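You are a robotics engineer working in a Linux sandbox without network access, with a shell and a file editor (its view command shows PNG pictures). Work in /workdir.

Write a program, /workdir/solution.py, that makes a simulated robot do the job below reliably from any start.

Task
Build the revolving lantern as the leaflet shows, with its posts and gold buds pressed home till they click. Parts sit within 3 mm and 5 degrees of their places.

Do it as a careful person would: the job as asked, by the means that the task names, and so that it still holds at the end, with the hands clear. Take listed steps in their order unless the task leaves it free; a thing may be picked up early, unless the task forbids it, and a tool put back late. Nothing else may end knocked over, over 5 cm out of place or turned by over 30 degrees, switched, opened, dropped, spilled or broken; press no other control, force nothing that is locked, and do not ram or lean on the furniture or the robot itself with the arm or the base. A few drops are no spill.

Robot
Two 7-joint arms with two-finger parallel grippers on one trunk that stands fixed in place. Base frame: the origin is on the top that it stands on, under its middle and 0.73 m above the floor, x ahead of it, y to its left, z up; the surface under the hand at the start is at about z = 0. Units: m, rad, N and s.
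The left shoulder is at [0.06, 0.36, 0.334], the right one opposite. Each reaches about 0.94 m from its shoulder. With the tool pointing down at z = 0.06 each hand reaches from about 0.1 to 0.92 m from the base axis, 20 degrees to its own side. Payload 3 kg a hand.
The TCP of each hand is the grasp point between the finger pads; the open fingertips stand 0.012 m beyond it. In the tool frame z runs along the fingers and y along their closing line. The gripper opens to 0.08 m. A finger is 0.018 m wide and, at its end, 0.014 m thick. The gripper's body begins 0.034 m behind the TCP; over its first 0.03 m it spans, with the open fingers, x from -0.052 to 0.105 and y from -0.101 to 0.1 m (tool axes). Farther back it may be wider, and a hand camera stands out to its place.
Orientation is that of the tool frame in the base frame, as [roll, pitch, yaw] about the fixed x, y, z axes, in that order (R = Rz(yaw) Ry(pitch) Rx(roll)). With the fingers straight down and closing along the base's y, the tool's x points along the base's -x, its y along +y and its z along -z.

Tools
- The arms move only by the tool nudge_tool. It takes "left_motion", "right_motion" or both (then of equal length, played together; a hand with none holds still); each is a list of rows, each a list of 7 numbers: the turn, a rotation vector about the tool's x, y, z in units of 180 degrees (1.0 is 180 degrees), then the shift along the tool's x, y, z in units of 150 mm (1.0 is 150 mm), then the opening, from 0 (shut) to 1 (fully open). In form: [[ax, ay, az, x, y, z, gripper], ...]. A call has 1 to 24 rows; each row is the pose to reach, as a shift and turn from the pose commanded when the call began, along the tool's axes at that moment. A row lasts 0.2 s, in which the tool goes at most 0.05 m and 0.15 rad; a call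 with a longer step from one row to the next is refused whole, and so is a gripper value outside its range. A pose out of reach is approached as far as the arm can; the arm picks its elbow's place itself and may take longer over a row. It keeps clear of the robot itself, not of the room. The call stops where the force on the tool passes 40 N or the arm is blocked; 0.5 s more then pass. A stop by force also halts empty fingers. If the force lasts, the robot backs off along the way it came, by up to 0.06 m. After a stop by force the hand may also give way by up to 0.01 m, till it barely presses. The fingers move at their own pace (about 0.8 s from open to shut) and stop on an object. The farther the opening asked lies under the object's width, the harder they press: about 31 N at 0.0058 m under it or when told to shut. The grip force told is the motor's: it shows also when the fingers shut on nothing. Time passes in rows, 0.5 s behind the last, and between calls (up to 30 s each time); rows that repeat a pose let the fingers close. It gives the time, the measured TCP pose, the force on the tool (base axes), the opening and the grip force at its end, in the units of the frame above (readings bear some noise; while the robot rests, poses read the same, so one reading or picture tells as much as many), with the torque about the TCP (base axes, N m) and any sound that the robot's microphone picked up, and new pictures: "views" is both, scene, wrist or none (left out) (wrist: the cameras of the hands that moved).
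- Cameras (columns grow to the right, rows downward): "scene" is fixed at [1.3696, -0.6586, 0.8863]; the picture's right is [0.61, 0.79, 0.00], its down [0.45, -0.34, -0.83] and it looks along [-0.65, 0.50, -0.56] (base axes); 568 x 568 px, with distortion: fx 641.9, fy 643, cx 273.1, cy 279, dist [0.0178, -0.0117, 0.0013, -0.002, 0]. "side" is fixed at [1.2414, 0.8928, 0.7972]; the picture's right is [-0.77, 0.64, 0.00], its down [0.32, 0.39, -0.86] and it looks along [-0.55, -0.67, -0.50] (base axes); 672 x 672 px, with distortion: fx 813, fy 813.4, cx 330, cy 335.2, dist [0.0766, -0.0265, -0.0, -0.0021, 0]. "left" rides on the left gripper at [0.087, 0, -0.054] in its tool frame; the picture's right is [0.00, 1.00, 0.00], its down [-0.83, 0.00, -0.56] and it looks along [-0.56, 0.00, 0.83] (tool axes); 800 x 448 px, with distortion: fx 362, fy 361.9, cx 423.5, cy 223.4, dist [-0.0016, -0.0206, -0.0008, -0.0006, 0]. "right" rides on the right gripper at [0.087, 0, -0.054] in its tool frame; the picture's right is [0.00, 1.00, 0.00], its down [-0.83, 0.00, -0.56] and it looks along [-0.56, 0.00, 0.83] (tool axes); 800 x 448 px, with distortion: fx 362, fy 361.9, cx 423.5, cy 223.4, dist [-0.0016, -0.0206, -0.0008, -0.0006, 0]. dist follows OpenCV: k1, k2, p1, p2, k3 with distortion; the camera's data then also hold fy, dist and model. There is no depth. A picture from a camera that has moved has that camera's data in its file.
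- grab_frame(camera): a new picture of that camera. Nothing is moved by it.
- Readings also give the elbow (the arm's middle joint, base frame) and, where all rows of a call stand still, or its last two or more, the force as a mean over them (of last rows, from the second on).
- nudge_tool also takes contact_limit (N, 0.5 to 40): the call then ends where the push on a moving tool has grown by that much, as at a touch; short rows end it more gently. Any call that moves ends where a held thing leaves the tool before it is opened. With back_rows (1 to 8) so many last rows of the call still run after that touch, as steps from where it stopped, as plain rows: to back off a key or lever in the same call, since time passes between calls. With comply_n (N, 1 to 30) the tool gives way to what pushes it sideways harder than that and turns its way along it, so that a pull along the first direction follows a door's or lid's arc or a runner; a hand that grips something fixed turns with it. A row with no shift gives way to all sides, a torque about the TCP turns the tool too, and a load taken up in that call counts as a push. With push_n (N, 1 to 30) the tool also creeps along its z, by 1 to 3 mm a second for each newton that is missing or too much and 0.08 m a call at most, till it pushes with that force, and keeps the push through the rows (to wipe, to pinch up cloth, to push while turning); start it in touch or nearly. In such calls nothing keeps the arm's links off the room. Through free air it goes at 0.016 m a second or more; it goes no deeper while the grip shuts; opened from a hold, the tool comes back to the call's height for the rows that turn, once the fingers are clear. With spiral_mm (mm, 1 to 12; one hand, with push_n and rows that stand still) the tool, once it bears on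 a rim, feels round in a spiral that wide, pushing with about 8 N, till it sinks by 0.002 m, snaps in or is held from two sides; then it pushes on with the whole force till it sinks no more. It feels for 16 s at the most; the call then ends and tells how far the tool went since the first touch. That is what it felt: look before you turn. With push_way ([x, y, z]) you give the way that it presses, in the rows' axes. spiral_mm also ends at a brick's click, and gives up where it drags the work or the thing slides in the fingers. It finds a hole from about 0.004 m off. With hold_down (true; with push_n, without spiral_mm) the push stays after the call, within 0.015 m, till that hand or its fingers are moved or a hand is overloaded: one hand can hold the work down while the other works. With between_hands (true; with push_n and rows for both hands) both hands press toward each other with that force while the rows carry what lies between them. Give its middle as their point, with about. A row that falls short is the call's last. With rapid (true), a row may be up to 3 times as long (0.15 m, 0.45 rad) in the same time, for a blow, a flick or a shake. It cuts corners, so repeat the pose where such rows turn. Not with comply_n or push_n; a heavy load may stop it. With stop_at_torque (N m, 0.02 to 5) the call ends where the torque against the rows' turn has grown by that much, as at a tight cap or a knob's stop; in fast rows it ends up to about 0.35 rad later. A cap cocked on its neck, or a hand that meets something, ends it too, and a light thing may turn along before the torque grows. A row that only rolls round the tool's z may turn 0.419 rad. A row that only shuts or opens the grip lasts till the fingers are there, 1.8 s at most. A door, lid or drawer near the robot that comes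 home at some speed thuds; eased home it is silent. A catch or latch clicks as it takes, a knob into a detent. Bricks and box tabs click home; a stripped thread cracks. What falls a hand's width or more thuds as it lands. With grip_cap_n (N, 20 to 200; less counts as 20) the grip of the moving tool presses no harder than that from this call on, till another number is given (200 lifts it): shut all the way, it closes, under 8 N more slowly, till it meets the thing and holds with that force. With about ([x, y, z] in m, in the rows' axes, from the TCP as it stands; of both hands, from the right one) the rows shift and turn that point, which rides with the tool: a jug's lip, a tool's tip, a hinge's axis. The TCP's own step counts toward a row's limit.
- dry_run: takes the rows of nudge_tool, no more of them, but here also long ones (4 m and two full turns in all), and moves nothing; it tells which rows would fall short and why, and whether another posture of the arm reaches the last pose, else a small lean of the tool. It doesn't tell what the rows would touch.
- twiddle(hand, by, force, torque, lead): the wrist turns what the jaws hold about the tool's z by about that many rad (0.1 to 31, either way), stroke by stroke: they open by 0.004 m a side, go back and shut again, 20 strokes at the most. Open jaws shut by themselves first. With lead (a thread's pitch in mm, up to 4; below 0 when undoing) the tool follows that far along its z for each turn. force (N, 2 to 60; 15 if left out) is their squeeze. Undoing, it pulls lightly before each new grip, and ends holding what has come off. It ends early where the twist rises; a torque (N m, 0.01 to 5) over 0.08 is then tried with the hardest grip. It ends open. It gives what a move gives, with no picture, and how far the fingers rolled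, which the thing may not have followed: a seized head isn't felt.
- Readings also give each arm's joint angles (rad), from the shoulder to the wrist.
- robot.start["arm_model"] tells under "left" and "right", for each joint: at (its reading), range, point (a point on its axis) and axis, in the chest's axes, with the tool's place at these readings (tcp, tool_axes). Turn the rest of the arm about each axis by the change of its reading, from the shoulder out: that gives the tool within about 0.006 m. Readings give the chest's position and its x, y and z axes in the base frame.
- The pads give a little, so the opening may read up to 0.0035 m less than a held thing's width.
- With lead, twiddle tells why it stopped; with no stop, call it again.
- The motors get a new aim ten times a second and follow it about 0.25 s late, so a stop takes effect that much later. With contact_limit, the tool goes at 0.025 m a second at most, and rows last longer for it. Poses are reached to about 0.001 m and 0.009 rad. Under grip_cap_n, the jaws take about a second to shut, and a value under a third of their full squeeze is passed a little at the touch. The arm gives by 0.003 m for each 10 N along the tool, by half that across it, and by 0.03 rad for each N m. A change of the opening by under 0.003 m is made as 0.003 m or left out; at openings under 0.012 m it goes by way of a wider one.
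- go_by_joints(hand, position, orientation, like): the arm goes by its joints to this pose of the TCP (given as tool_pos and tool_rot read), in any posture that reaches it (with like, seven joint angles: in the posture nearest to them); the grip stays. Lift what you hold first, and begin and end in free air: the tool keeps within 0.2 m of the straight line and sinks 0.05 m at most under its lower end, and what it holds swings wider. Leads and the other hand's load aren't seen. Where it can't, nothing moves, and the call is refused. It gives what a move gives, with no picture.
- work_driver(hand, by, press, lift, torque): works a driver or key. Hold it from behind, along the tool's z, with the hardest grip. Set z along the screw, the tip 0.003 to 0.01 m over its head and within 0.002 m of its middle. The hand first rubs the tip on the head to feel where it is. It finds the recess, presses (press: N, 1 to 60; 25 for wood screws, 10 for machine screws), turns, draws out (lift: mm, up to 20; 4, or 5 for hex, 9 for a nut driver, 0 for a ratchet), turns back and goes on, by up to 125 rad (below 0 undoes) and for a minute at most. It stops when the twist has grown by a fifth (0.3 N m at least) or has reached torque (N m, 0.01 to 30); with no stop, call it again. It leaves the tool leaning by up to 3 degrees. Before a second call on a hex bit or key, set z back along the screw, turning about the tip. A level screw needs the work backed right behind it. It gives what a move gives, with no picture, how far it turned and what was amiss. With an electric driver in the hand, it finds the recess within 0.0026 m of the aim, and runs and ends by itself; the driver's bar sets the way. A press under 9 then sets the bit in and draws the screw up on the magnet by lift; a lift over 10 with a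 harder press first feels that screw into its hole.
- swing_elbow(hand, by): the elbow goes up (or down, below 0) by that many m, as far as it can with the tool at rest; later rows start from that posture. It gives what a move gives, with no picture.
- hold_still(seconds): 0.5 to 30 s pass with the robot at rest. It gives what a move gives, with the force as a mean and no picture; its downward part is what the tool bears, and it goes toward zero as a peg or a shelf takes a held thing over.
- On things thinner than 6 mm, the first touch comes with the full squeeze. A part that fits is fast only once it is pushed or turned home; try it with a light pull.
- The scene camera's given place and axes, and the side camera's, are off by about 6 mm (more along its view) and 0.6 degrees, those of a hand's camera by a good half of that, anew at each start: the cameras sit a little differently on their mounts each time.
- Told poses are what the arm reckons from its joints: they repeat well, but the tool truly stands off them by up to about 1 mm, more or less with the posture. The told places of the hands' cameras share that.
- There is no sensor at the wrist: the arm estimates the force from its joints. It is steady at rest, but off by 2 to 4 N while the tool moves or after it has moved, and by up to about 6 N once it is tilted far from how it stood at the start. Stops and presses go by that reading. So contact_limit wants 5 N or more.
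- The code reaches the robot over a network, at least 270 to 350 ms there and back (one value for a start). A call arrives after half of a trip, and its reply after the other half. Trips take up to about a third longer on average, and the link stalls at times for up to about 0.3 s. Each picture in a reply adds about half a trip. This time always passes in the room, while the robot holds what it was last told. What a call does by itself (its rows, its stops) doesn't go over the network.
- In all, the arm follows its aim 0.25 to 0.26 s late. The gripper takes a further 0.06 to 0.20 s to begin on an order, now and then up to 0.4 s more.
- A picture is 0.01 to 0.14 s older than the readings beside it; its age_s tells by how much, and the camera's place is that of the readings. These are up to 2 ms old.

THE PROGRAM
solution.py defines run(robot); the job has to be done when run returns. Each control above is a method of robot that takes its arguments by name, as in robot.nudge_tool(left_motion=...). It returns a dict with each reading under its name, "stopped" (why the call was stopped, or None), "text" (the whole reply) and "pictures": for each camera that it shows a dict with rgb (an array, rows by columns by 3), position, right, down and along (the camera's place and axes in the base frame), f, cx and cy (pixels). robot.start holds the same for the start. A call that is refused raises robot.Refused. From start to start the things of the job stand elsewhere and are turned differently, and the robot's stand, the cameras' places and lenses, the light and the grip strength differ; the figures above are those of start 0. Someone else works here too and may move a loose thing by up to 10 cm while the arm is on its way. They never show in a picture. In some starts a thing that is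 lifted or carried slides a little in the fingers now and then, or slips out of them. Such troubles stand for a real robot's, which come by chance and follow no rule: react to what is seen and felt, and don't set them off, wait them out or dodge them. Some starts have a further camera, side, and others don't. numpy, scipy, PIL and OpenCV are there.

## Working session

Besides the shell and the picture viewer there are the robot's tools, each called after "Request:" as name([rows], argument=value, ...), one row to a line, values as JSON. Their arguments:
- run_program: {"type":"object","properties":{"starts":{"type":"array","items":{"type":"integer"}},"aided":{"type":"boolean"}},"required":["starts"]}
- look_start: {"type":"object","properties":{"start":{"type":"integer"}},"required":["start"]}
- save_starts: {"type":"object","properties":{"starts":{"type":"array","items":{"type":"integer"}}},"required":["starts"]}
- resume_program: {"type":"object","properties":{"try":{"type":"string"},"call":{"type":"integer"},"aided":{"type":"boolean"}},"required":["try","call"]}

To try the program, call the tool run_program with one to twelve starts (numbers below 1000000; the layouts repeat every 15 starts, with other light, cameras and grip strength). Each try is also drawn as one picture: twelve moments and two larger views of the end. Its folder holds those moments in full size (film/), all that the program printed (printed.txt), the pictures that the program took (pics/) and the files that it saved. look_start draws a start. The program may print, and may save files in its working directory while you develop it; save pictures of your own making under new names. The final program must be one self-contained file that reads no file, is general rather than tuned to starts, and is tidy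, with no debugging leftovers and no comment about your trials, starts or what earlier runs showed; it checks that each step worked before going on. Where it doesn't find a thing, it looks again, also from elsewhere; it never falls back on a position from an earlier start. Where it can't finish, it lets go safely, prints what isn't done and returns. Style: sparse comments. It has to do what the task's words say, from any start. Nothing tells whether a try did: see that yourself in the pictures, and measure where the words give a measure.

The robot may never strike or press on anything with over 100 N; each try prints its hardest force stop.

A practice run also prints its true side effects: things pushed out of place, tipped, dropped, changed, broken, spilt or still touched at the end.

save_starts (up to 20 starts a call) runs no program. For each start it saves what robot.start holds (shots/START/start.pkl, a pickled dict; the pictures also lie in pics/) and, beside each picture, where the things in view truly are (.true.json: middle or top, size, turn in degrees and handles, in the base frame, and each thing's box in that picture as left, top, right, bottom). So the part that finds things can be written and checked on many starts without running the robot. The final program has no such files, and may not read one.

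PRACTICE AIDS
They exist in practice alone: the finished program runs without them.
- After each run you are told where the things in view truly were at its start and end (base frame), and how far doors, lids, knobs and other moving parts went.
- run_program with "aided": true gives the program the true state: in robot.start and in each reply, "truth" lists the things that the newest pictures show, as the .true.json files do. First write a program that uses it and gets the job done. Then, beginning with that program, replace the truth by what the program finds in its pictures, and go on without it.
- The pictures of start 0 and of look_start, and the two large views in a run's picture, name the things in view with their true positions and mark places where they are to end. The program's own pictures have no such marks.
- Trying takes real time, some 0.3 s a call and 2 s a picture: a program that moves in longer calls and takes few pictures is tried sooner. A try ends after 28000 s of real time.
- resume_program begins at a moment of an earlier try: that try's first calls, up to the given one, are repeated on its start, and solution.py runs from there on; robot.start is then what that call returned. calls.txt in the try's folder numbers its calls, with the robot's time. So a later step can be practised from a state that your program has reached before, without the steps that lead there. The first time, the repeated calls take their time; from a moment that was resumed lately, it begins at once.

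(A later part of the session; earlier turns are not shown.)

```bash
cd /workdir; grep -nE -B7 -A3 "! insert the drum has slipped" runs/021_start1058/log.txt | cut -c1-210; grep -E -B5 -A6 "! insert the drum was not" runs/021_start1064/log.txt | cut -c1-200; for s in 1053 1055 1056 1058 1059; do echo == $s; grep -E -B3 "! (insert|shift) there is no room" runs/021_start$s/log.txt | grep -vE "^--|park" | cut -c1-150; done | head -60
```

```text
137- 291  657.2 130.3 park right
138- 296  665.7 130.5   track_part -> share 0.65 moved [ 0.1 -0.  -1.3] 1.1deg ERR [ 0.2  0.3 -0.5] tilt 13.0/14.0
139- 298  669.2 130.7   track_part -> share 0.59 moved [-1.  -0.3 -2. ] 0.1deg ERR [-0.9  0.  -0.5] tilt 13.0/14.0
140- 300  673.1 130.7       nudge_tool left lim 8 pos [662.9 204.4 106.8] F [1.1 1.2 2.2] open 0.0365  []
141- 303  677.9 130.8   track_load -> slip [ 1.4  0.6 -0.1] [-0.1 -0.2  0. ] open 15.0 ERR [-0.1 -0.3 -0.5] tilt 13.3/14.0 foot [166.5 247.9  30.1]
142- 305  683.2 130.9       nudge_tool left lim None pos [662.5 204.5 272.9] F [0.9 0.9 1.2] open 0.0 stopped in row 4 (left hand): the held thing left the tool; the commanded pose is now the measured one ['hea
143- 305  683.2 130.9   ! cross the drum has slipped out
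144: 305  683.2 130.9   ! insert the drum has slipped out
145- 305  683.2 130.9 free_hands 
146- 306  684.9 130.9       nudge_tool left lim None pos [662.6 204.7 312.9] F [0.3 0.6 1.3] open 0.0  ['heard: thud']
147- 306  684.9 130.9 search ['drum']
 192  422.6  77.5 insert drum left cost 2.6 pick([432.9 108.9 111. ] y-90 l0) place([474.9 -45.  169.1] y-105 l0)
 193  425.1  77.5 park right
 198  435.0  77.7   track_part -> share 0.55 moved [ 0.2  0.3 -0.7] 2.3deg ERR [ 0.1  0.2 -0.5] tilt 0.0/0.0
 200  438.5  77.9   track_part -> share 0.51 moved [-0.1 -0.3 -1.5] 1.8deg ERR [ 0.  -0.1 -0.5] tilt 0.0/0.0
 202  442.7  77.9       nudge_tool left lim 8 pos [433.3 108.1 111.6] F [ 1.3  1.5 -0.1] open 0.0343  []
 205  447.4  77.9   ! insert the drum was not caught
 205  447.4  77.9 free_hands 
 205  447.4  77.9 search ['drum']
 217  470.5  83.3   search -> [0]
 217  470.5  83.8 insert drum left cost 2.5 pick([464.3 164.  111. ] y-120 l0) place([474.9 -45.  169.1] y-165 l0)
 220  481.1  84.0   track_part -> share 0.53 moved [ 0.6 -0.3 -0.7] 4.1deg ERR [-0.2 -0.3 -0.5] tilt 0.0/0.0
 222  484.6  84.1   track_part -> share 0.49 moved [-0.   0.1 -1. ] 4.5deg ERR [-0.2 -0.1 -0.5] tilt 0.0/0.0
== 1053
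  62  137.5  41.5 shift lamp right cost 8.4 pick([ 472.6 -442.7   24. ] y45 l10) place([479.2 111.2  92.3] y-30 l80)
  65  148.8  41.6   track_part -> share 0.63 moved [ 1.5 -3.7 -0.1] 0.2deg ERR [-1.1 -0.5  0.1] tilt 90.0/90.0
  67  152.9  41.8   track_part -> share 0.57 moved [-0.   0.1  0. ] 0.0deg ERR [-1.1 -0.3  0.1] tilt 90.0/90.0
  67  152.9  41.8   ! shift there is no room round the lamp
== 1055
  63  139.7  47.7 shift bud left cost 11.3 pick([356.9  96.7  29.1] y177 l0) place([352.  215.6  29.1] y-180 l0)
  68  164.4  47.8   track_part -> share 0.75 moved [ 0.1 -0.6 -0. ] 0.2deg ERR [ 0.5 -0.8  0.1] tilt 90.0/90.0
  70  167.8  48.0   track_part -> share 0.73 moved [-0.1  0.2 -0.4] 0.1deg ERR [ 0.4 -0.6  0.1] tilt 90.0/90.0
  70  167.8  48.0   ! shift there is no room round the bud
  70  167.8  64.3 shift bud left cost 14.2 pick([356.9  96.3  29.1] y177 l0) place([352.  215.6  29.1] y-180 l0)
  73  188.7  64.5   track_part -> share 0.74 moved [ 0.2 -0.2 -0. ] 0.3deg ERR [ 0.7 -0.8  0.1] tilt 90.0/90.0
  75  192.2  64.6   track_part -> share 0.74 moved [-0.2  0.5 -0.8] 0.1deg ERR [ 0.4 -0.3  0.1] tilt 90.0/90.0
  75  192.2  64.6   ! shift there is no room round the bud
== 1056
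 402  972.1 173.7 insert bud left cost 5.6 pick([514.1 303.8  29.1] y-111 l0) place([407.4 179.6 204.4] y90 l90)
 406  982.6 173.8   track_part -> share 0.78 moved [ 0.8  0.1 -0. ] 0.6deg ERR [0.4 0.3 0.1] tilt 90.0/90.0
 408  986.4 173.9   track_part -> share 0.81 moved [-0.3 -0.1 -0.4] 0.2deg ERR [0.1 0.2 0.1] tilt 90.0/90.0
 408  986.4 173.9   ! insert there is no room round the bud
 591 1369.8 233.4 insert bud left cost 6.5 pick([509.5 305.7  28.9] y-45 l15) place([405.4  33.3 206.1] y-90 l75)
 596 1378.3 233.5   track_part -> share 0.74 moved [-0.5 -0.3 -0. ] 0.7deg ERR [0.  0.3 0.1] tilt 90.0/90.0
 598 1381.9 233.6   track_part -> share 0.76 moved [-0.  -0.3 -0.3] 0.0deg ERR [0.  0.1 0.1] tilt 90.0/90.0
 598 1381.9 233.7   ! insert there is no room round the bud
 598 1381.9 234.3 insert bud left cost 8.6 pick([509.  305.1  28.9] y-46 l15) place([405.4  33.3 206.1] y-90 l75)
 601 1387.4 234.4   track_part -> share 0.76 moved [-0.2  0.3 -0. ] 0.1deg ERR [-0.2  0.4  0.1] tilt 90.0/90.0
 603 1391.1 234.5   track_part -> share 0.76 moved [-0.  -0.  -0.2] 0.2deg ERR [-0.2  0.4  0.1] tilt 90.0/90.0
 603 1391.1 234.5   ! insert there is no room round the bud
== 1058
  80  197.9  59.3 shift bud left cost 11.2 pick([345.  139.8  27.1] y-180 l0) place([413.6 152.6  27.1] y162 l0)
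  84  216.6  59.4   track_part -> share 0.69 moved [ 0.1 -0.5 -0. ] 3.3deg ERR [-0.5  0.4  0.1] tilt 90.0/90.0
  86  220.0  59.6   track_part -> share 0.68 moved [ 0.2 -0.5  0.7] 0.2deg ERR [-0.3 -0.1  0.1] tilt 90.0/90.0
  86  220.0  59.6   ! shift there is no room round the bud
  86  220.0  69.4 shift bud left cost 11.9 pick([345.5 139.   27.1] y-180 l0) place([410.9 160.1  27.1] y-67 l0)
  89  234.4  69.5   track_part -> share 0.73 moved [-0.4  0.6 -0. ] 0.4deg ERR [-0.7  0.5  0.1] tilt 90.0/90.0
  91  237.8  69.7   track_part -> share 0.67 moved [ 0.3 -0.5  0.5] 0.4deg ERR [-0.5 -0.   0.1] tilt 90.0/90.0
  91  237.8  69.7   ! shift there is no room round the bud
== 1059
 128  304.0  80.2   track_part -> share 0.41 moved [-1.2  3.  -0. ] 1.3deg ERR [-0.4  2.   1.5] tilt 1.6/0.0
 130  307.0  80.4   track_part -> share 0.70 moved [ 0.7  1.  -0.4] 1.3deg ERR [0.2 3.  1.1] tilt 2.4/0.0
 130  307.0  80.4   ! insert there is no room round the post
 486 1030.2 139.2 insert bud left cost 7.6 pick([620.1 315.7  28.9] y-19 l15) place([406.   30.7 205.7] y-90 l75)
 490 1037.6 139.3   track_part -> share 0.49 moved [ 0.9  0.5 -0. ] 2.3deg ERR [1.1 0.2 0.1] tilt 90.0/90.0
 492 1041.2 139.5   track_part -> share 0.54 moved [-0.2  0.  -0.2] 1.3deg ERR [0.9 0.3 0.1] tilt 90.0/90.0
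 492 1041.2 139.5   ! insert there is no room round the bud
 492 1041.2 139.9 insert bud left cost 9.6 pick([620.9 316.3  28.9] y-20 l15) place([406.   30.7 205.7] y-90 l75)
 495 1046.1 140.0   track_part -> share 0.50 moved [-0.3  0.4 -0. ] 2.2deg ERR [0.6 0.7 0.1] tilt 90.0/90.0
 497 1049.6 140.1   track_part -> share 0.53 moved [ 0.4 -0.4 -0.2] 1.4deg ERR [1.  0.3 0.1] tilt 90.0/90.0
 497 1049.6 140.1   ! insert there is no room round the bud
```

View /workdir/runs/021_start1059/film.png

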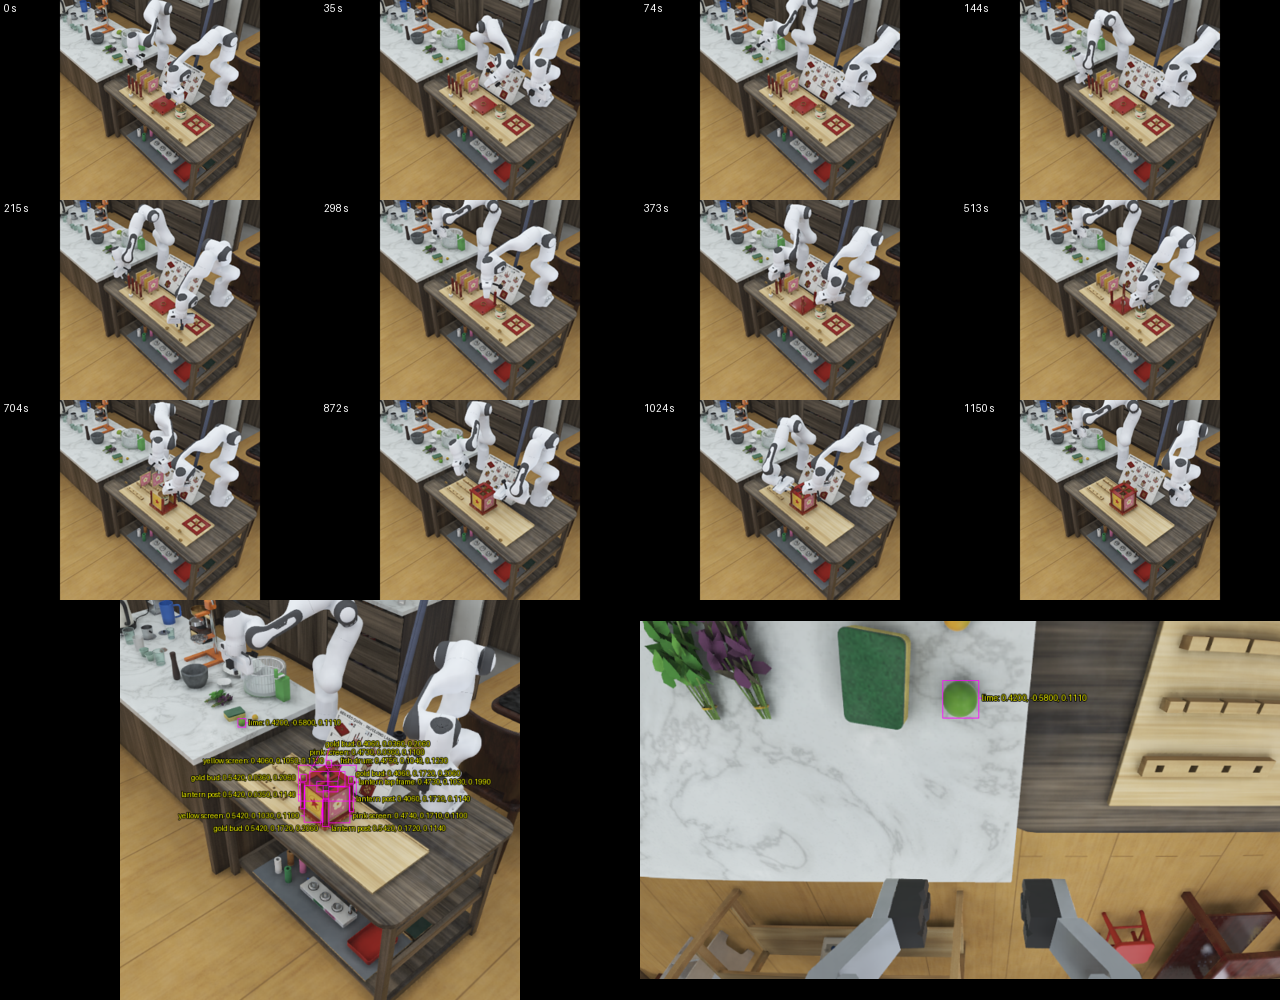

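```bash
cd /workdir; wc -l dev/src/*.py; cat dev/src/g_scene.py
```

```text
  112 dev/src/a_core.py
  121 dev/src/b_kin.py
  129 dev/src/c_shapes.py
  230 dev/src/d_sight.py
  118 dev/src/e_search.py
  135 dev/src/f_kit.py
  298 dev/src/g_scene.py
  163 dev/src/h_arm.py
  457 dev/src/i_job.py
 1763 total


# ---------------------------------------------------------------- the scene

class Scene:
    """What is known of the table: the fixed things, the lantern so far and the loose parts."""

    def __init__(self):
        self.tray, self.table, self.fixed, self.lantern, self.loose = None, None, [], [], []

    @property
    def base(self):
        return self.lantern[0].pose

    def things(self, *but):
        return [t for t in self.fixed + self.lantern + self.loose if t not in but]

    def parts(self, kind):
        return [part for part in self.loose if part.kind is kind]

    def missing(self, kind):
        return len(kind.seats) - sum(thing.shape is kind.shape for thing in self.lantern + self.loose)

    def filled(self, kind, seat):
        return any(t.shape is kind.shape and gap(at(t.pose), at(self.base @ seat)) < 0.01 for t in self.lantern)

    def sits(self, part, seat):
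        goal = Thing(part.shape, part.kind.matched(self.base @ seat, part.pose))
        return np.linalg.norm(part.middle - goal.middle) < 0.003 and angle_between(goal.pose, part.pose) < 5 * DEG

    def build_in(self, part, seat):
        self.loose.remove(part)
        self.lantern.append(Thing(part.shape, part.kind.matched(self.base @ seat, part.pose)))

    def ground(self, points):
        """The height of what lies under points; before the first look round, of the tallest part."""
        if self.tray is None:
            return 0.2
        return TRAY_TOP * (np.abs(carry(inv(self.tray.pose), points)[..., :2]) < TRAY.boxes[0, 1, :2]).all(-1)

    def move_lantern(self, move):
        for thing in self.lantern:
            thing.pose = move @ thing.pose

    def bounds(self, margin=0.17):
        corners = carry(self.tray.pose, box_corners(TRAY.boxes))[:, :2]
        return corners.min(0) - (0.08, margin), corners.max(0) + (0.08, margin)

    def find_base(self, views):
        chart = Chart(views, [], (0.2, -0.5), (0.8, 0.5))
        return next(chart.peaks(BASE, [0], resting(BASE, 0.02, turns=range(0, 90, 6)), 1), [None])[0]

    def find_lantern(self, views, others):
        """Looks for the lantern all round the place where it stood."""
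        results = []
        for step in (pose((x, y, 0)) for x, y in itertools.product(np.linspace(-0.09, 0.09, 7), repeat=2)):
            group = [thing.moved(step) for thing in self.lantern]
            move, share = fit(group, views, others, (15, 15, 0.3, 0.02, 0.02, 8), step @ self.base, (24, 12, 5, 2.5))
            results.append((share, move @ step))
        share, move = max(results, key=lambda result: result[0])
        if share > 0.3:
            self.move_lantern(move)

    def find_furniture(self, views, base):
        """Adds the tray, the table's extent, the leaflet and any white counter beside the table."""
        base = upright(at(base), wrap(yaw_of(base), np.pi / 2))
        self.lantern = [Thing(BASE, base)]
        tray = Thing(TRAY, shifted(base, Z * (TRAY_TOP - BASE_TOP)))
        self.tray = tray.moved(fit([tray], views, self.lantern, (20, 20, 0.01, 0.01, 0.01, 4), reaches=(40, 20, 8, 4))[0])
        self.fixed = [self.tray]
        low, high = self.bounds(0.4)
        chart = Chart(views, self.lantern, low - (0.1, 0), high + (0.1, 0))

        total, count = chart.map(TABLE, 0)
        spans = [line[total.sum(k) > 0.3 * count.sum(k) + 1] for k, line in enumerate(chart.lines)]
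        self.table = np.array([np.percentile(np.r_[span, tray.cloud[:, k]], (0, 100)) for k, span in enumerate(spans)]).T

        leaning = [upright(Z * 0.004, a * DEG) @ spin(-Y * 29.3 * DEG) for a in range(-24, 25, 3)]
        for poses in chart.peaks(LEAFLET, [0], leaning, 1):
            guesses = [Thing(LEAFLET, poses[0] @ pose(Y * d)) for d in np.arange(-0.12, 0.13, 0.04)]
            fits = [(*fit([g], views, self.things(), (20, 30, 1, 0.5, 0.5, 5), g.pose, (24, 12, 6, 3)), g) for g in guesses]
            move, share, guess = max(fits, key=lambda f: f[1])
            if share > 0.3:
                self.fixed.append(guess.moved(move))

        total, count = chart.map(WHITE, 0.06)
        ys = chart.lines[1] - at(tray.pose)[1]
        white = ys[total.sum(1) > 0.5 * count.sum(1) + 1]
        for side in (-1, 1):
            beyond = side * white[side * white > TRAY.boxes[0, 1, 1]]
            if len(beyond):
                self.fixed.append(Thing(COUNTER, upright(at(tray.pose), np.pi * (side < 0)) @ pose(Y * beyond.min())))

    def find(self, kind, views, bounds, fallen):
        """More parts of a kind that the views show, the surest first; if fallen, in any stance and also on the lantern."""
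        chart = Chart(views, self.things(self.tray), *bounds, self.table)
        places = chart.peaks(kind.shape, kind.marks, kind.stances + kind.fallen * fallen, self.missing(kind) + 5)
        places = [poses[:9 if fallen else kind.tries] for poses in places]
        seats = [self.base @ seat for seat in kind.seats if fallen and not self.filled(kind, seat)]
        places += [[shifted(seat, Z * z) for z in np.arange(0, kind.lead, 0.02)] for seat in seats]
        spread = np.maximum(kind.spread, 7 * fallen)
        fits = [identify([Thing(kind.shape, p) for p in poses], views, self.things(), spread) for poses in places]
        for thing, share in sorted(fits, key=lambda result: -result[1]):
            highest = 0.02 if not fallen else 0.045 if gap(thing.middle, at(self.base)) > 0.12 else 0.21
            least = kind.least if thing.bottom < 0.02 else 0.43
            covered = first_hit(self.things(), thing.middle + Z, -Z[None])[0][0] < 1.0005
            at_seat = any(gap(thing.middle, at(seat)) < 0.01 for seat in seats)
            if share > least and -0.008 < thing.bottom < highest and (at_seat or not covered):
                part = Part(kind, self.settled(kind, thing.pose))
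                yield Part(kind, right_way_round(part, views)) if kind is POSTS and not part.stands else part

    def gather(self, kinds, views, bounds, fallen=True):
        """Adds the missing parts that the views show; the first ones found stand in racks."""
        for kind in filter(self.missing, kinds):
            for part in self.find(kind, views, bounds, fallen):
                twins = [t for t in self.things() if t.shape is kind.shape]
                if self.missing(kind) and all(np.linalg.norm(part.middle - t.middle) > 0.018 for t in twins):
                    self.loose.append(part)
                    if kind.rack and sum(t.shape is kind.rack for t in self.fixed) < 4:
                        self.fixed.append(Thing(kind.rack, upright(at(part.pose), yaw_of(part.pose))))

    def settled(self, kind, place):
        """A measured pose, put level and down on what it nearly rests on."""
        if kind.rack:
            return place
        middle, axis = carry(place, kind.shape.middle), place[:3, 2]
        tilt = min(map(tilt_of, kind.stances), key=lambda t: abs(t - tilt_of(place)))
        if abs(tilt - tilt_of(place)) < 5 * DEG:
            axis = unit(axis * (1, 1, 0)) * np.sin(tilt) + Z * np.cos(tilt)
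        thing = Thing(kind.shape, pointing(middle, axis))
        if kind.turns:
            thing.pose = thing.pose @ spin(Z * twist_between(thing.pose, place))
        thing.pose = shifted(thing.pose, middle - thing.middle)
        cloud = thing.cloud
        drops = [(cloud[:, 2] - level).min() for level in (self.ground(cloud), BASE_TOP, FRAME_TOP)]
        drop = min(drops, key=abs)
        return shifted(thing.pose, -Z * drop * (abs(drop) < 0.0045))

    def stations(self, things):
        """Places on the lantern's flat top where a hand lying level can stand a part."""
        framed = any(t.shape is FRAME and t not in self.loose for t in things)
        spot = pose((0.066, 0, 0.15) if framed else (0.06, 0, 0))
        return [self.base @ turn @ spot for turn in POSTS.spins]

    def free_places(self, part, stances):
        """Roomy places on the tray and the table for a part in these stances, the best first."""
        grid = carry(self.tray.pose, list(itertools.product(np.arange(-0.125, 0.2, 0.02), np.arange(-0.52, 0.53, 0.02), [0])))
        grid[:, 2] = self.ground(grid)
        others = cKDTree(np.concatenate([t.cloud[:, :2] for t in self.things(part, self.tray)]))
        merits = []
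        for stance in stances:
            points = grid[:, None] + carry(stance, part.shape.cloud[::len(part.shape.cloud) // 40])
            room = others.query(points[..., :2], distance_upper_bound=0.06)[0].min(1, initial=0.06)
            room *= ((points[..., :2] > self.table[0] + 0.06) & (points[..., :2] < self.table[1] - 0.06)).all((1, 2))
            for edge in np.c_[CORNERS * 0.012, np.zeros(4)]:
                room *= (self.ground(points + edge) == grid[:, 2:]).all(1)
            crowding = np.maximum(0.2 - np.linalg.norm(grid - at(self.base), axis=1), 0)
            merit = room - 0.03 * (np.linalg.norm(grid - part.middle, axis=1) + (grid[:, 2] == 0)) - 0.3 * crowding
            chosen = []
            for k in np.argsort(-merit):
                if room[k] > 0.018 and all(gap(grid[k], other) > 0.05 for other in chosen):
                    chosen.append(grid[k])
                    merits.append((merit[k], shifted(stance, grid[k])))
        return [place for _, place in sorted(merits, key=lambda m: -m[0])]


class Room:
    """The free space among things. Distances are reckoned up to REACH."""
    REACH = 0.03

    def __init__(self, scene, things):
        points = np.concatenate([t.cloud for t in things])
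        self.scene, self.points = scene, points[np.argsort(points[:, 1])]

    def near(self, low, high):
        low, high = low - self.REACH, high + self.REACH
        points = self.points[slice(*np.searchsorted(self.points[:, 1], (low[1], high[1])))]
        points = points[(points[:, 2] > low[2]) & (points[:, 2] < high[2])]
        return points[(points[:, 0] > low[0]) & (points[:, 0] < high[0])]

    def boxes(self, boxes, place, floor=0):
        """How far boxes are from the things, and how far over the ground or a higher floor."""
        corners = carry(place, box_corners(boxes))
        over = (corners[:, 2] - np.maximum(self.scene.ground(corners), floor)).min()
        if over < 0:
            return 0, over
        points = carry(inv(place), self.near(corners.min(0), corners.max(0)))
        return min(box_distance(boxes, points), self.REACH), over

    def hand(self, tool, opening, floor=0):
        room = np.array(self.boxes(finger_boxes(opening), tool, floor))
        return room if room.min() < 0 else np.minimum(room, np.array(self.boxes(HAND_BOXES, tool, floor)) - 0.003)

    def arm(self, model, q):
        centres, radii = model.balls(q)
        points = self.near(centres.min((0, 1)) - radii.max(), centres.max((0, 1)) + radii.max())[::3]
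        apart = cKDTree(points).query(centres, distance_upper_bound=0.15)[0]
        other_shoulder = model.points[0, :2] * (1, -1)
        apart = np.minimum(apart, np.linalg.norm(centres[..., :2] - other_shoulder, axis=2) - 0.15)
        return (np.minimum(apart, centres[..., 2] - self.scene.ground(centres)) - radii).min()

    def passage(self, arm, tool, floor=0):
        """The room round a hand and its load."""
        room = self.hand(tool, arm.read('opening'), floor).min()
        return min(room, *self.boxes(arm.load.shape.boxes, tool @ arm.load.pose, floor)) if arm.load else room


# ---------------------------------------------------------------- planning

HOVER = pose(-0.06 * Z)


@dataclass
class Plan:
    cost: float
    arm: object
    part: Part
    grip: Grip
    pick: np.ndarray
    place: np.ndarray

    @property
    def goal(self):
        return self.place @ inv(self.grip.pose)


def cheapest(plans):
    return min(filter(None, plans), key=lambda plan: plan.cost, default=None)


class Planner:
    """Ways to take a part in one of some grips and put it at one of some goals."""

    def __init__(self, room, arms, kind, grips, goals, failed):
        self.room, self.arms, self.spins, self.grips = room, arms, np.array(kind.spins), grips
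        self.failed = [(plan.arm, tool) for plan in failed for tool in (plan.pick, plan.place)]
        self.aim_at(goals)

    def aim_at(self, goals):
        self.goals, self.placings = goals, {}

    def choices(self, grip, place, most_lean=110, margin=0.0015):
        """Clear tool poses that have a part in this grip at the place, each with its cost."""
        tools = place @ self.spins[:1 if grip.rough else None] @ grip.pose
        leans, slants, found = np.arccos(np.clip(-tools[:, 2, 2], -1, 1)), np.abs(tools[:, 2, 1]), []
        for k in np.flatnonzero((leans < most_lean * DEG) & (slants < 0.4)):
            apart, over = self.room.hand(tools[k], grip.opening)
            if leans[k] > 5 * DEG and apart > margin:
                apart = min(apart, self.room.hand(tools[k] @ HOVER, grip.opening)[0])
            if apart > margin and over > 0.001:
                found.append((0.008 / apart + leans[k] + 2 * slants[k], tools[k]))
        return found

    def failures(self, arm, tool):
        return sum(a is arm and gap(at(tool), at(T)) < 0.02 and angle_between(tool, T) < 0.7 for a, T in self.failed)

    def reach(self, arm, choices):
        """The cost and the pose of the choice that suits an arm best."""
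        choices = [(cost + 0.5 * gap(carry(tool, -0.2 * Z), arm.model.points[0]) + self.failures(arm, tool), tool)
                   for cost, tool in choices if arm.sign * at(tool)[1] > -0.3]
        choices = sorted((c for c in choices if self.failures(arm, c[1]) < 2), key=lambda choice: choice[0])[:30]
        options = arm.model.postures([tool for _, tool in choices], arm.joints, 0.1) if choices else []
        for cost, n, q in sorted(((cost + choices[n][0], n, q) for cost, n, q in options), key=lambda o: o[0]):
            tool = choices[n][1]
            if self.room.arm(arm.model, q) > 0.012 and arm.model.gate(tool, q, 0.33):
                nearby, good = arm.model.inverse(np.array([tool @ HOVER, shifted(tool, Z * 0.06)]), [q, q], relax=False)
                if good.all() and self.room.arm(arm.model, nearby) > 0.008:
                    return cost, tool
        return np.inf, None

    def placing(self, grip):
        if grip not in self.placings:
            choices = [choice for goal in self.goals for choice in self.choices(grip, goal)]
            self.placings[grip] = [self.reach(arm, choices) for arm in self.arms]
        return self.placings[grip]

    def picks(self, part, margin=0.0015):
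        """The grips that leave a margin round the hand, each with its choices, the best first."""
        picks = [(grip, self.choices(grip, part.pose, 50, margin)) for grip in self.grips]
        return sorted((pick for pick in picks if pick[1]), key=lambda pick: pick[0].cost + min(c for c, _ in pick[1]))

    def usable(self, part, count):
        """The best few of the grips in which an arm can take this part."""
        grips = (grip for grip, choices in self.picks(part)[:100]
                 if any(self.reach(arm, choices)[0] < np.inf for arm in self.arms))
        return list(itertools.islice(grips, count))

    def plan(self, part, margin=0.0015):
        """The best way for this part, or None."""
        plans = []
        for tried, (grip, choices) in enumerate(self.picks(part, margin)[:12] if self.goals else ()):
            if plans and tried > 2:
                break
            for arm, (second, place) in zip(self.arms, self.placing(grip)):
                first, pick = self.reach(arm, choices if second < np.inf else [])
                if pick is not None:
                    plans.append(Plan(grip.cost + first + second, arm, part, grip, pick, place))
        return cheapest(plans)
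```

```bash
cd /workdir; cat dev/src/h_arm.py
```

```text
# ---------------------------------------------------------------- the arms

FLOOR = 0.11  # fast moves stay above any part that may have been moved


class Link:
    """The robot's controls, with the newest readings and whether a click was heard."""

    def __init__(self, robot):
        self.robot, self.readings, self.clicked = robot, robot.start, False

    def call(self, control, **arguments):
        try:
            self.readings = getattr(self.robot, control)(**arguments)
        except self.robot.Refused as refusal:
            raise NoWay(f'{control} was refused: {refusal}') from None
        self.clicked |= bool(re.search('heard:.*(snap|click)', self.readings['text']))
        return self.readings


class Arm:
    """One arm, with the pose and opening that it was last told.

    load is the part that it holds, in the tool's frame; grasp and width are its pose and width as gripped."""

    def __init__(self, link, side):
        start = link.readings
        self.link, self.side, self.sign = link, side, 1 if side == 'left' else -1
        chest = pose(start['chest position'], np.array(start['chest axes']).T)
        self.model = Kinematics(start['arm_model'][side], chest)
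        self.aim, self.opening = self.tool, 0.08
        self.load = self.grasp = self.width = None
        self.camera = Camera(start['pictures'][side], self.tool)
        self.told_mount = self.camera.mount

    def read(self, name):
        return self.link.readings[f'{self.side}_{name}']

    @property
    def tool(self):
        return pose(self.read('tool_pos'), Rotation.from_euler('xyz', self.read('tool_rot')).as_matrix())

    @property
    def joints(self):
        return np.array(self.read('joint angles'))

    @property
    def empty(self):
        return self.read('opening') < 0.0015

    @property
    def held(self):
        return Part(self.load.kind, self.aim @ self.load.pose)

    @property
    def body(self):
        boxes = np.r_[HAND_BOXES, finger_boxes(self.read('opening'))]
        return Thing(Shape([brick(PLAIN, *b) for b in boxes], spacing=0.015, skin=0.02), self.tool)

    def row(self, turn=(0, 0, 0), shift=(0, 0, 0)):
        return np.r_[np.divide(turn, np.pi), np.divide(shift, 0.15), min(self.opening / 0.08, 1)].tolist()

    def view(self, picture, blockers):
        tool = pose(self.read('tool_pos'), Camera(picture, np.eye(4)).mount @ inv(self.told_mount))
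        return View(self.camera, picture['rgb'], tool, self.read('opening'), blockers)

    def check_load(self):
        if self.load and self.read('opening') < max(self.width - 0.004, 0.0015):
            self.width = self.read('opening')
            raise Trouble(f'the {self.load.kind.name} has slipped' + ' out' * self.empty)

    def slide(self, target, step=0.012, limit=None, rest=0):
        """Moves in a straight line; with a limit, only till it touches. Tells whether it got there."""
        start, move = self.aim, inv(self.aim) @ target
        turn, shift = rotvec(move), at(move)
        count = int(np.clip(np.ceil(max(np.linalg.norm(shift) / step, np.linalg.norm(turn) / 0.1)), 1, 24 - rest))
        shares = np.minimum(np.arange(1, count + rest + 1) / count, 1)
        options = {'contact_limit': limit} if limit else {}
        reply = self.link.call('nudge_tool', **{self.side + '_motion': [self.row(s * turn, s * shift) for s in shares]},
                               **options)
        self.aim = target
        if 'out of reach' in reply['text'] and np.linalg.norm(at(self.tool) - at(target)) > 0.004:
            self.aim = self.tool
            raise Trouble(f'the {self.side} arm fell short')
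        if reply['stopped']:
            share = carry(inv(start), at(self.tool)) @ shift / max(shift @ shift, 1e-12)
            on_line = start @ pose(share * shift, rot(np.clip(share, 0, 1) * turn))
            self.aim = on_line if limit else self.tool
        self.check_load()
        if reply['stopped'] and not limit:
            raise Trouble(f'the {self.side} arm was stopped: {reply["stopped"]}')
        return not reply['stopped']

    def descend(self, target):
        """Comes to the target from above, so that friction leaves the joints as it will on the way further down."""
        if at(self.aim)[2] < at(target)[2] + 0.008:
            self.slide(shifted(target, Z * 0.01))
        if not self.slide(target, step=0.004, limit=10) and at(self.tool)[2] > at(target)[2] + 0.002:
            self.slide(shifted(self.aim, Z * 0.03))
            raise Trouble(f'the {self.load.kind.name} touched too early')

    def grip(self, opening):
        self.opening = opening
        self.link.call('nudge_tool', **{self.side + '_motion': [self.row()]})

    def jump(self, target, q):
        reply = self.link.call('go_by_joints', hand=self.side, position=at(target).tolist(),
                               orientation=[float(angle) for angle in roll_pitch_yaw(target)], like=q.tolist())
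        self.aim = self.tool if reply['stopped'] else target
        self.check_load()
        if reply['stopped']:
            raise Trouble(f'the {self.side} arm was stopped: {reply["stopped"]}')

    def straight(self, room, start, end, q):
        """Whether the straight move between two poses is clear, begun in the posture q."""
        move = inv(start) @ end
        tools = np.array([start @ pose(s * at(move), rot(s * rotvec(move))) for s in np.linspace(0.1, 1, 10)])
        least = min(room.passage(self, start), room.passage(self, end), 0.015) - 0.001
        if any(room.passage(self, tool) < least for tool in tools):
            return False
        line, good = self.model.inverse(tools[4:], [q] * 6, relax=False)
        return good.all() and room.arm(self.model, line) > 0.004

    def routes(self, room, target):
        """Yields clear ways to the target: a pose to rise to, and the poses and postures of a joint move from there."""
        for _, _, q in self.model.postures([target], self.joints):
            for level in np.arange(min(at(self.aim)[2], at(target)[2]), 0.55, 0.025):
                over = [shifted(T, Z * max(level - at(T)[2], 0)) for T in (self.aim, target)]
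                if min(room.passage(self, T, FLOOR) for T in over) < 0.02:
                    continue
                start, first = self.model.gate(self.aim, self.joints, level) or (over[0], self.joints)
                end, last = self.model.gate(target, q, level) or (None, q)
                line = np.linspace(first, last, 25)
                tools = self.model.forward(line)[0]
                if (end is not None and room.arm(self.model, line) > 0.015 and room.arm(self.model, q) > 0.004
                        and all(room.passage(self, T, FLOOR) > 0.02 for T in tools)
                        and (gap(at(start), at(self.aim)) < 0.01 or self.straight(room, self.aim, start, self.joints))
                        and (gap(at(end), at(target)) < 0.01 or self.straight(room, target, end, q))):
                    step = 24 // min(int(np.abs(last - first)[:6].max() / 1.1) + 1, 4)
                    yield start, [(tools[k], line[k]) for k in range(step, 24, step)] + [(end, last)]

    def cross(self, room, target):
        """Gets near the target by the joints; where the robot refuses one way, by another."""
        for skip in (0, 2, 5):
            start, legs = next(itertools.islice(self.routes(room, target), skip, None), (None, None))
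            if not legs:
                break
            if not np.allclose(self.aim, start, atol=1e-3):
                self.slide(start, step=0.03)
            with suppress(NoWay):
                for tool, q in legs:
                    self.jump(tool, q)
                return
        raise NoWay(f'the {self.side} arm has no clear way')

    def travel(self, room, target):
        near = np.linalg.norm(at(target) - at(self.aim)) < 0.15 and angle_between(self.aim, target) < 0.6
        if not (near and self.straight(room, self.aim, target, self.joints)):
            self.cross(room, target)
        if not np.allclose(self.aim, target, atol=2e-4):
            self.slide(target)
```

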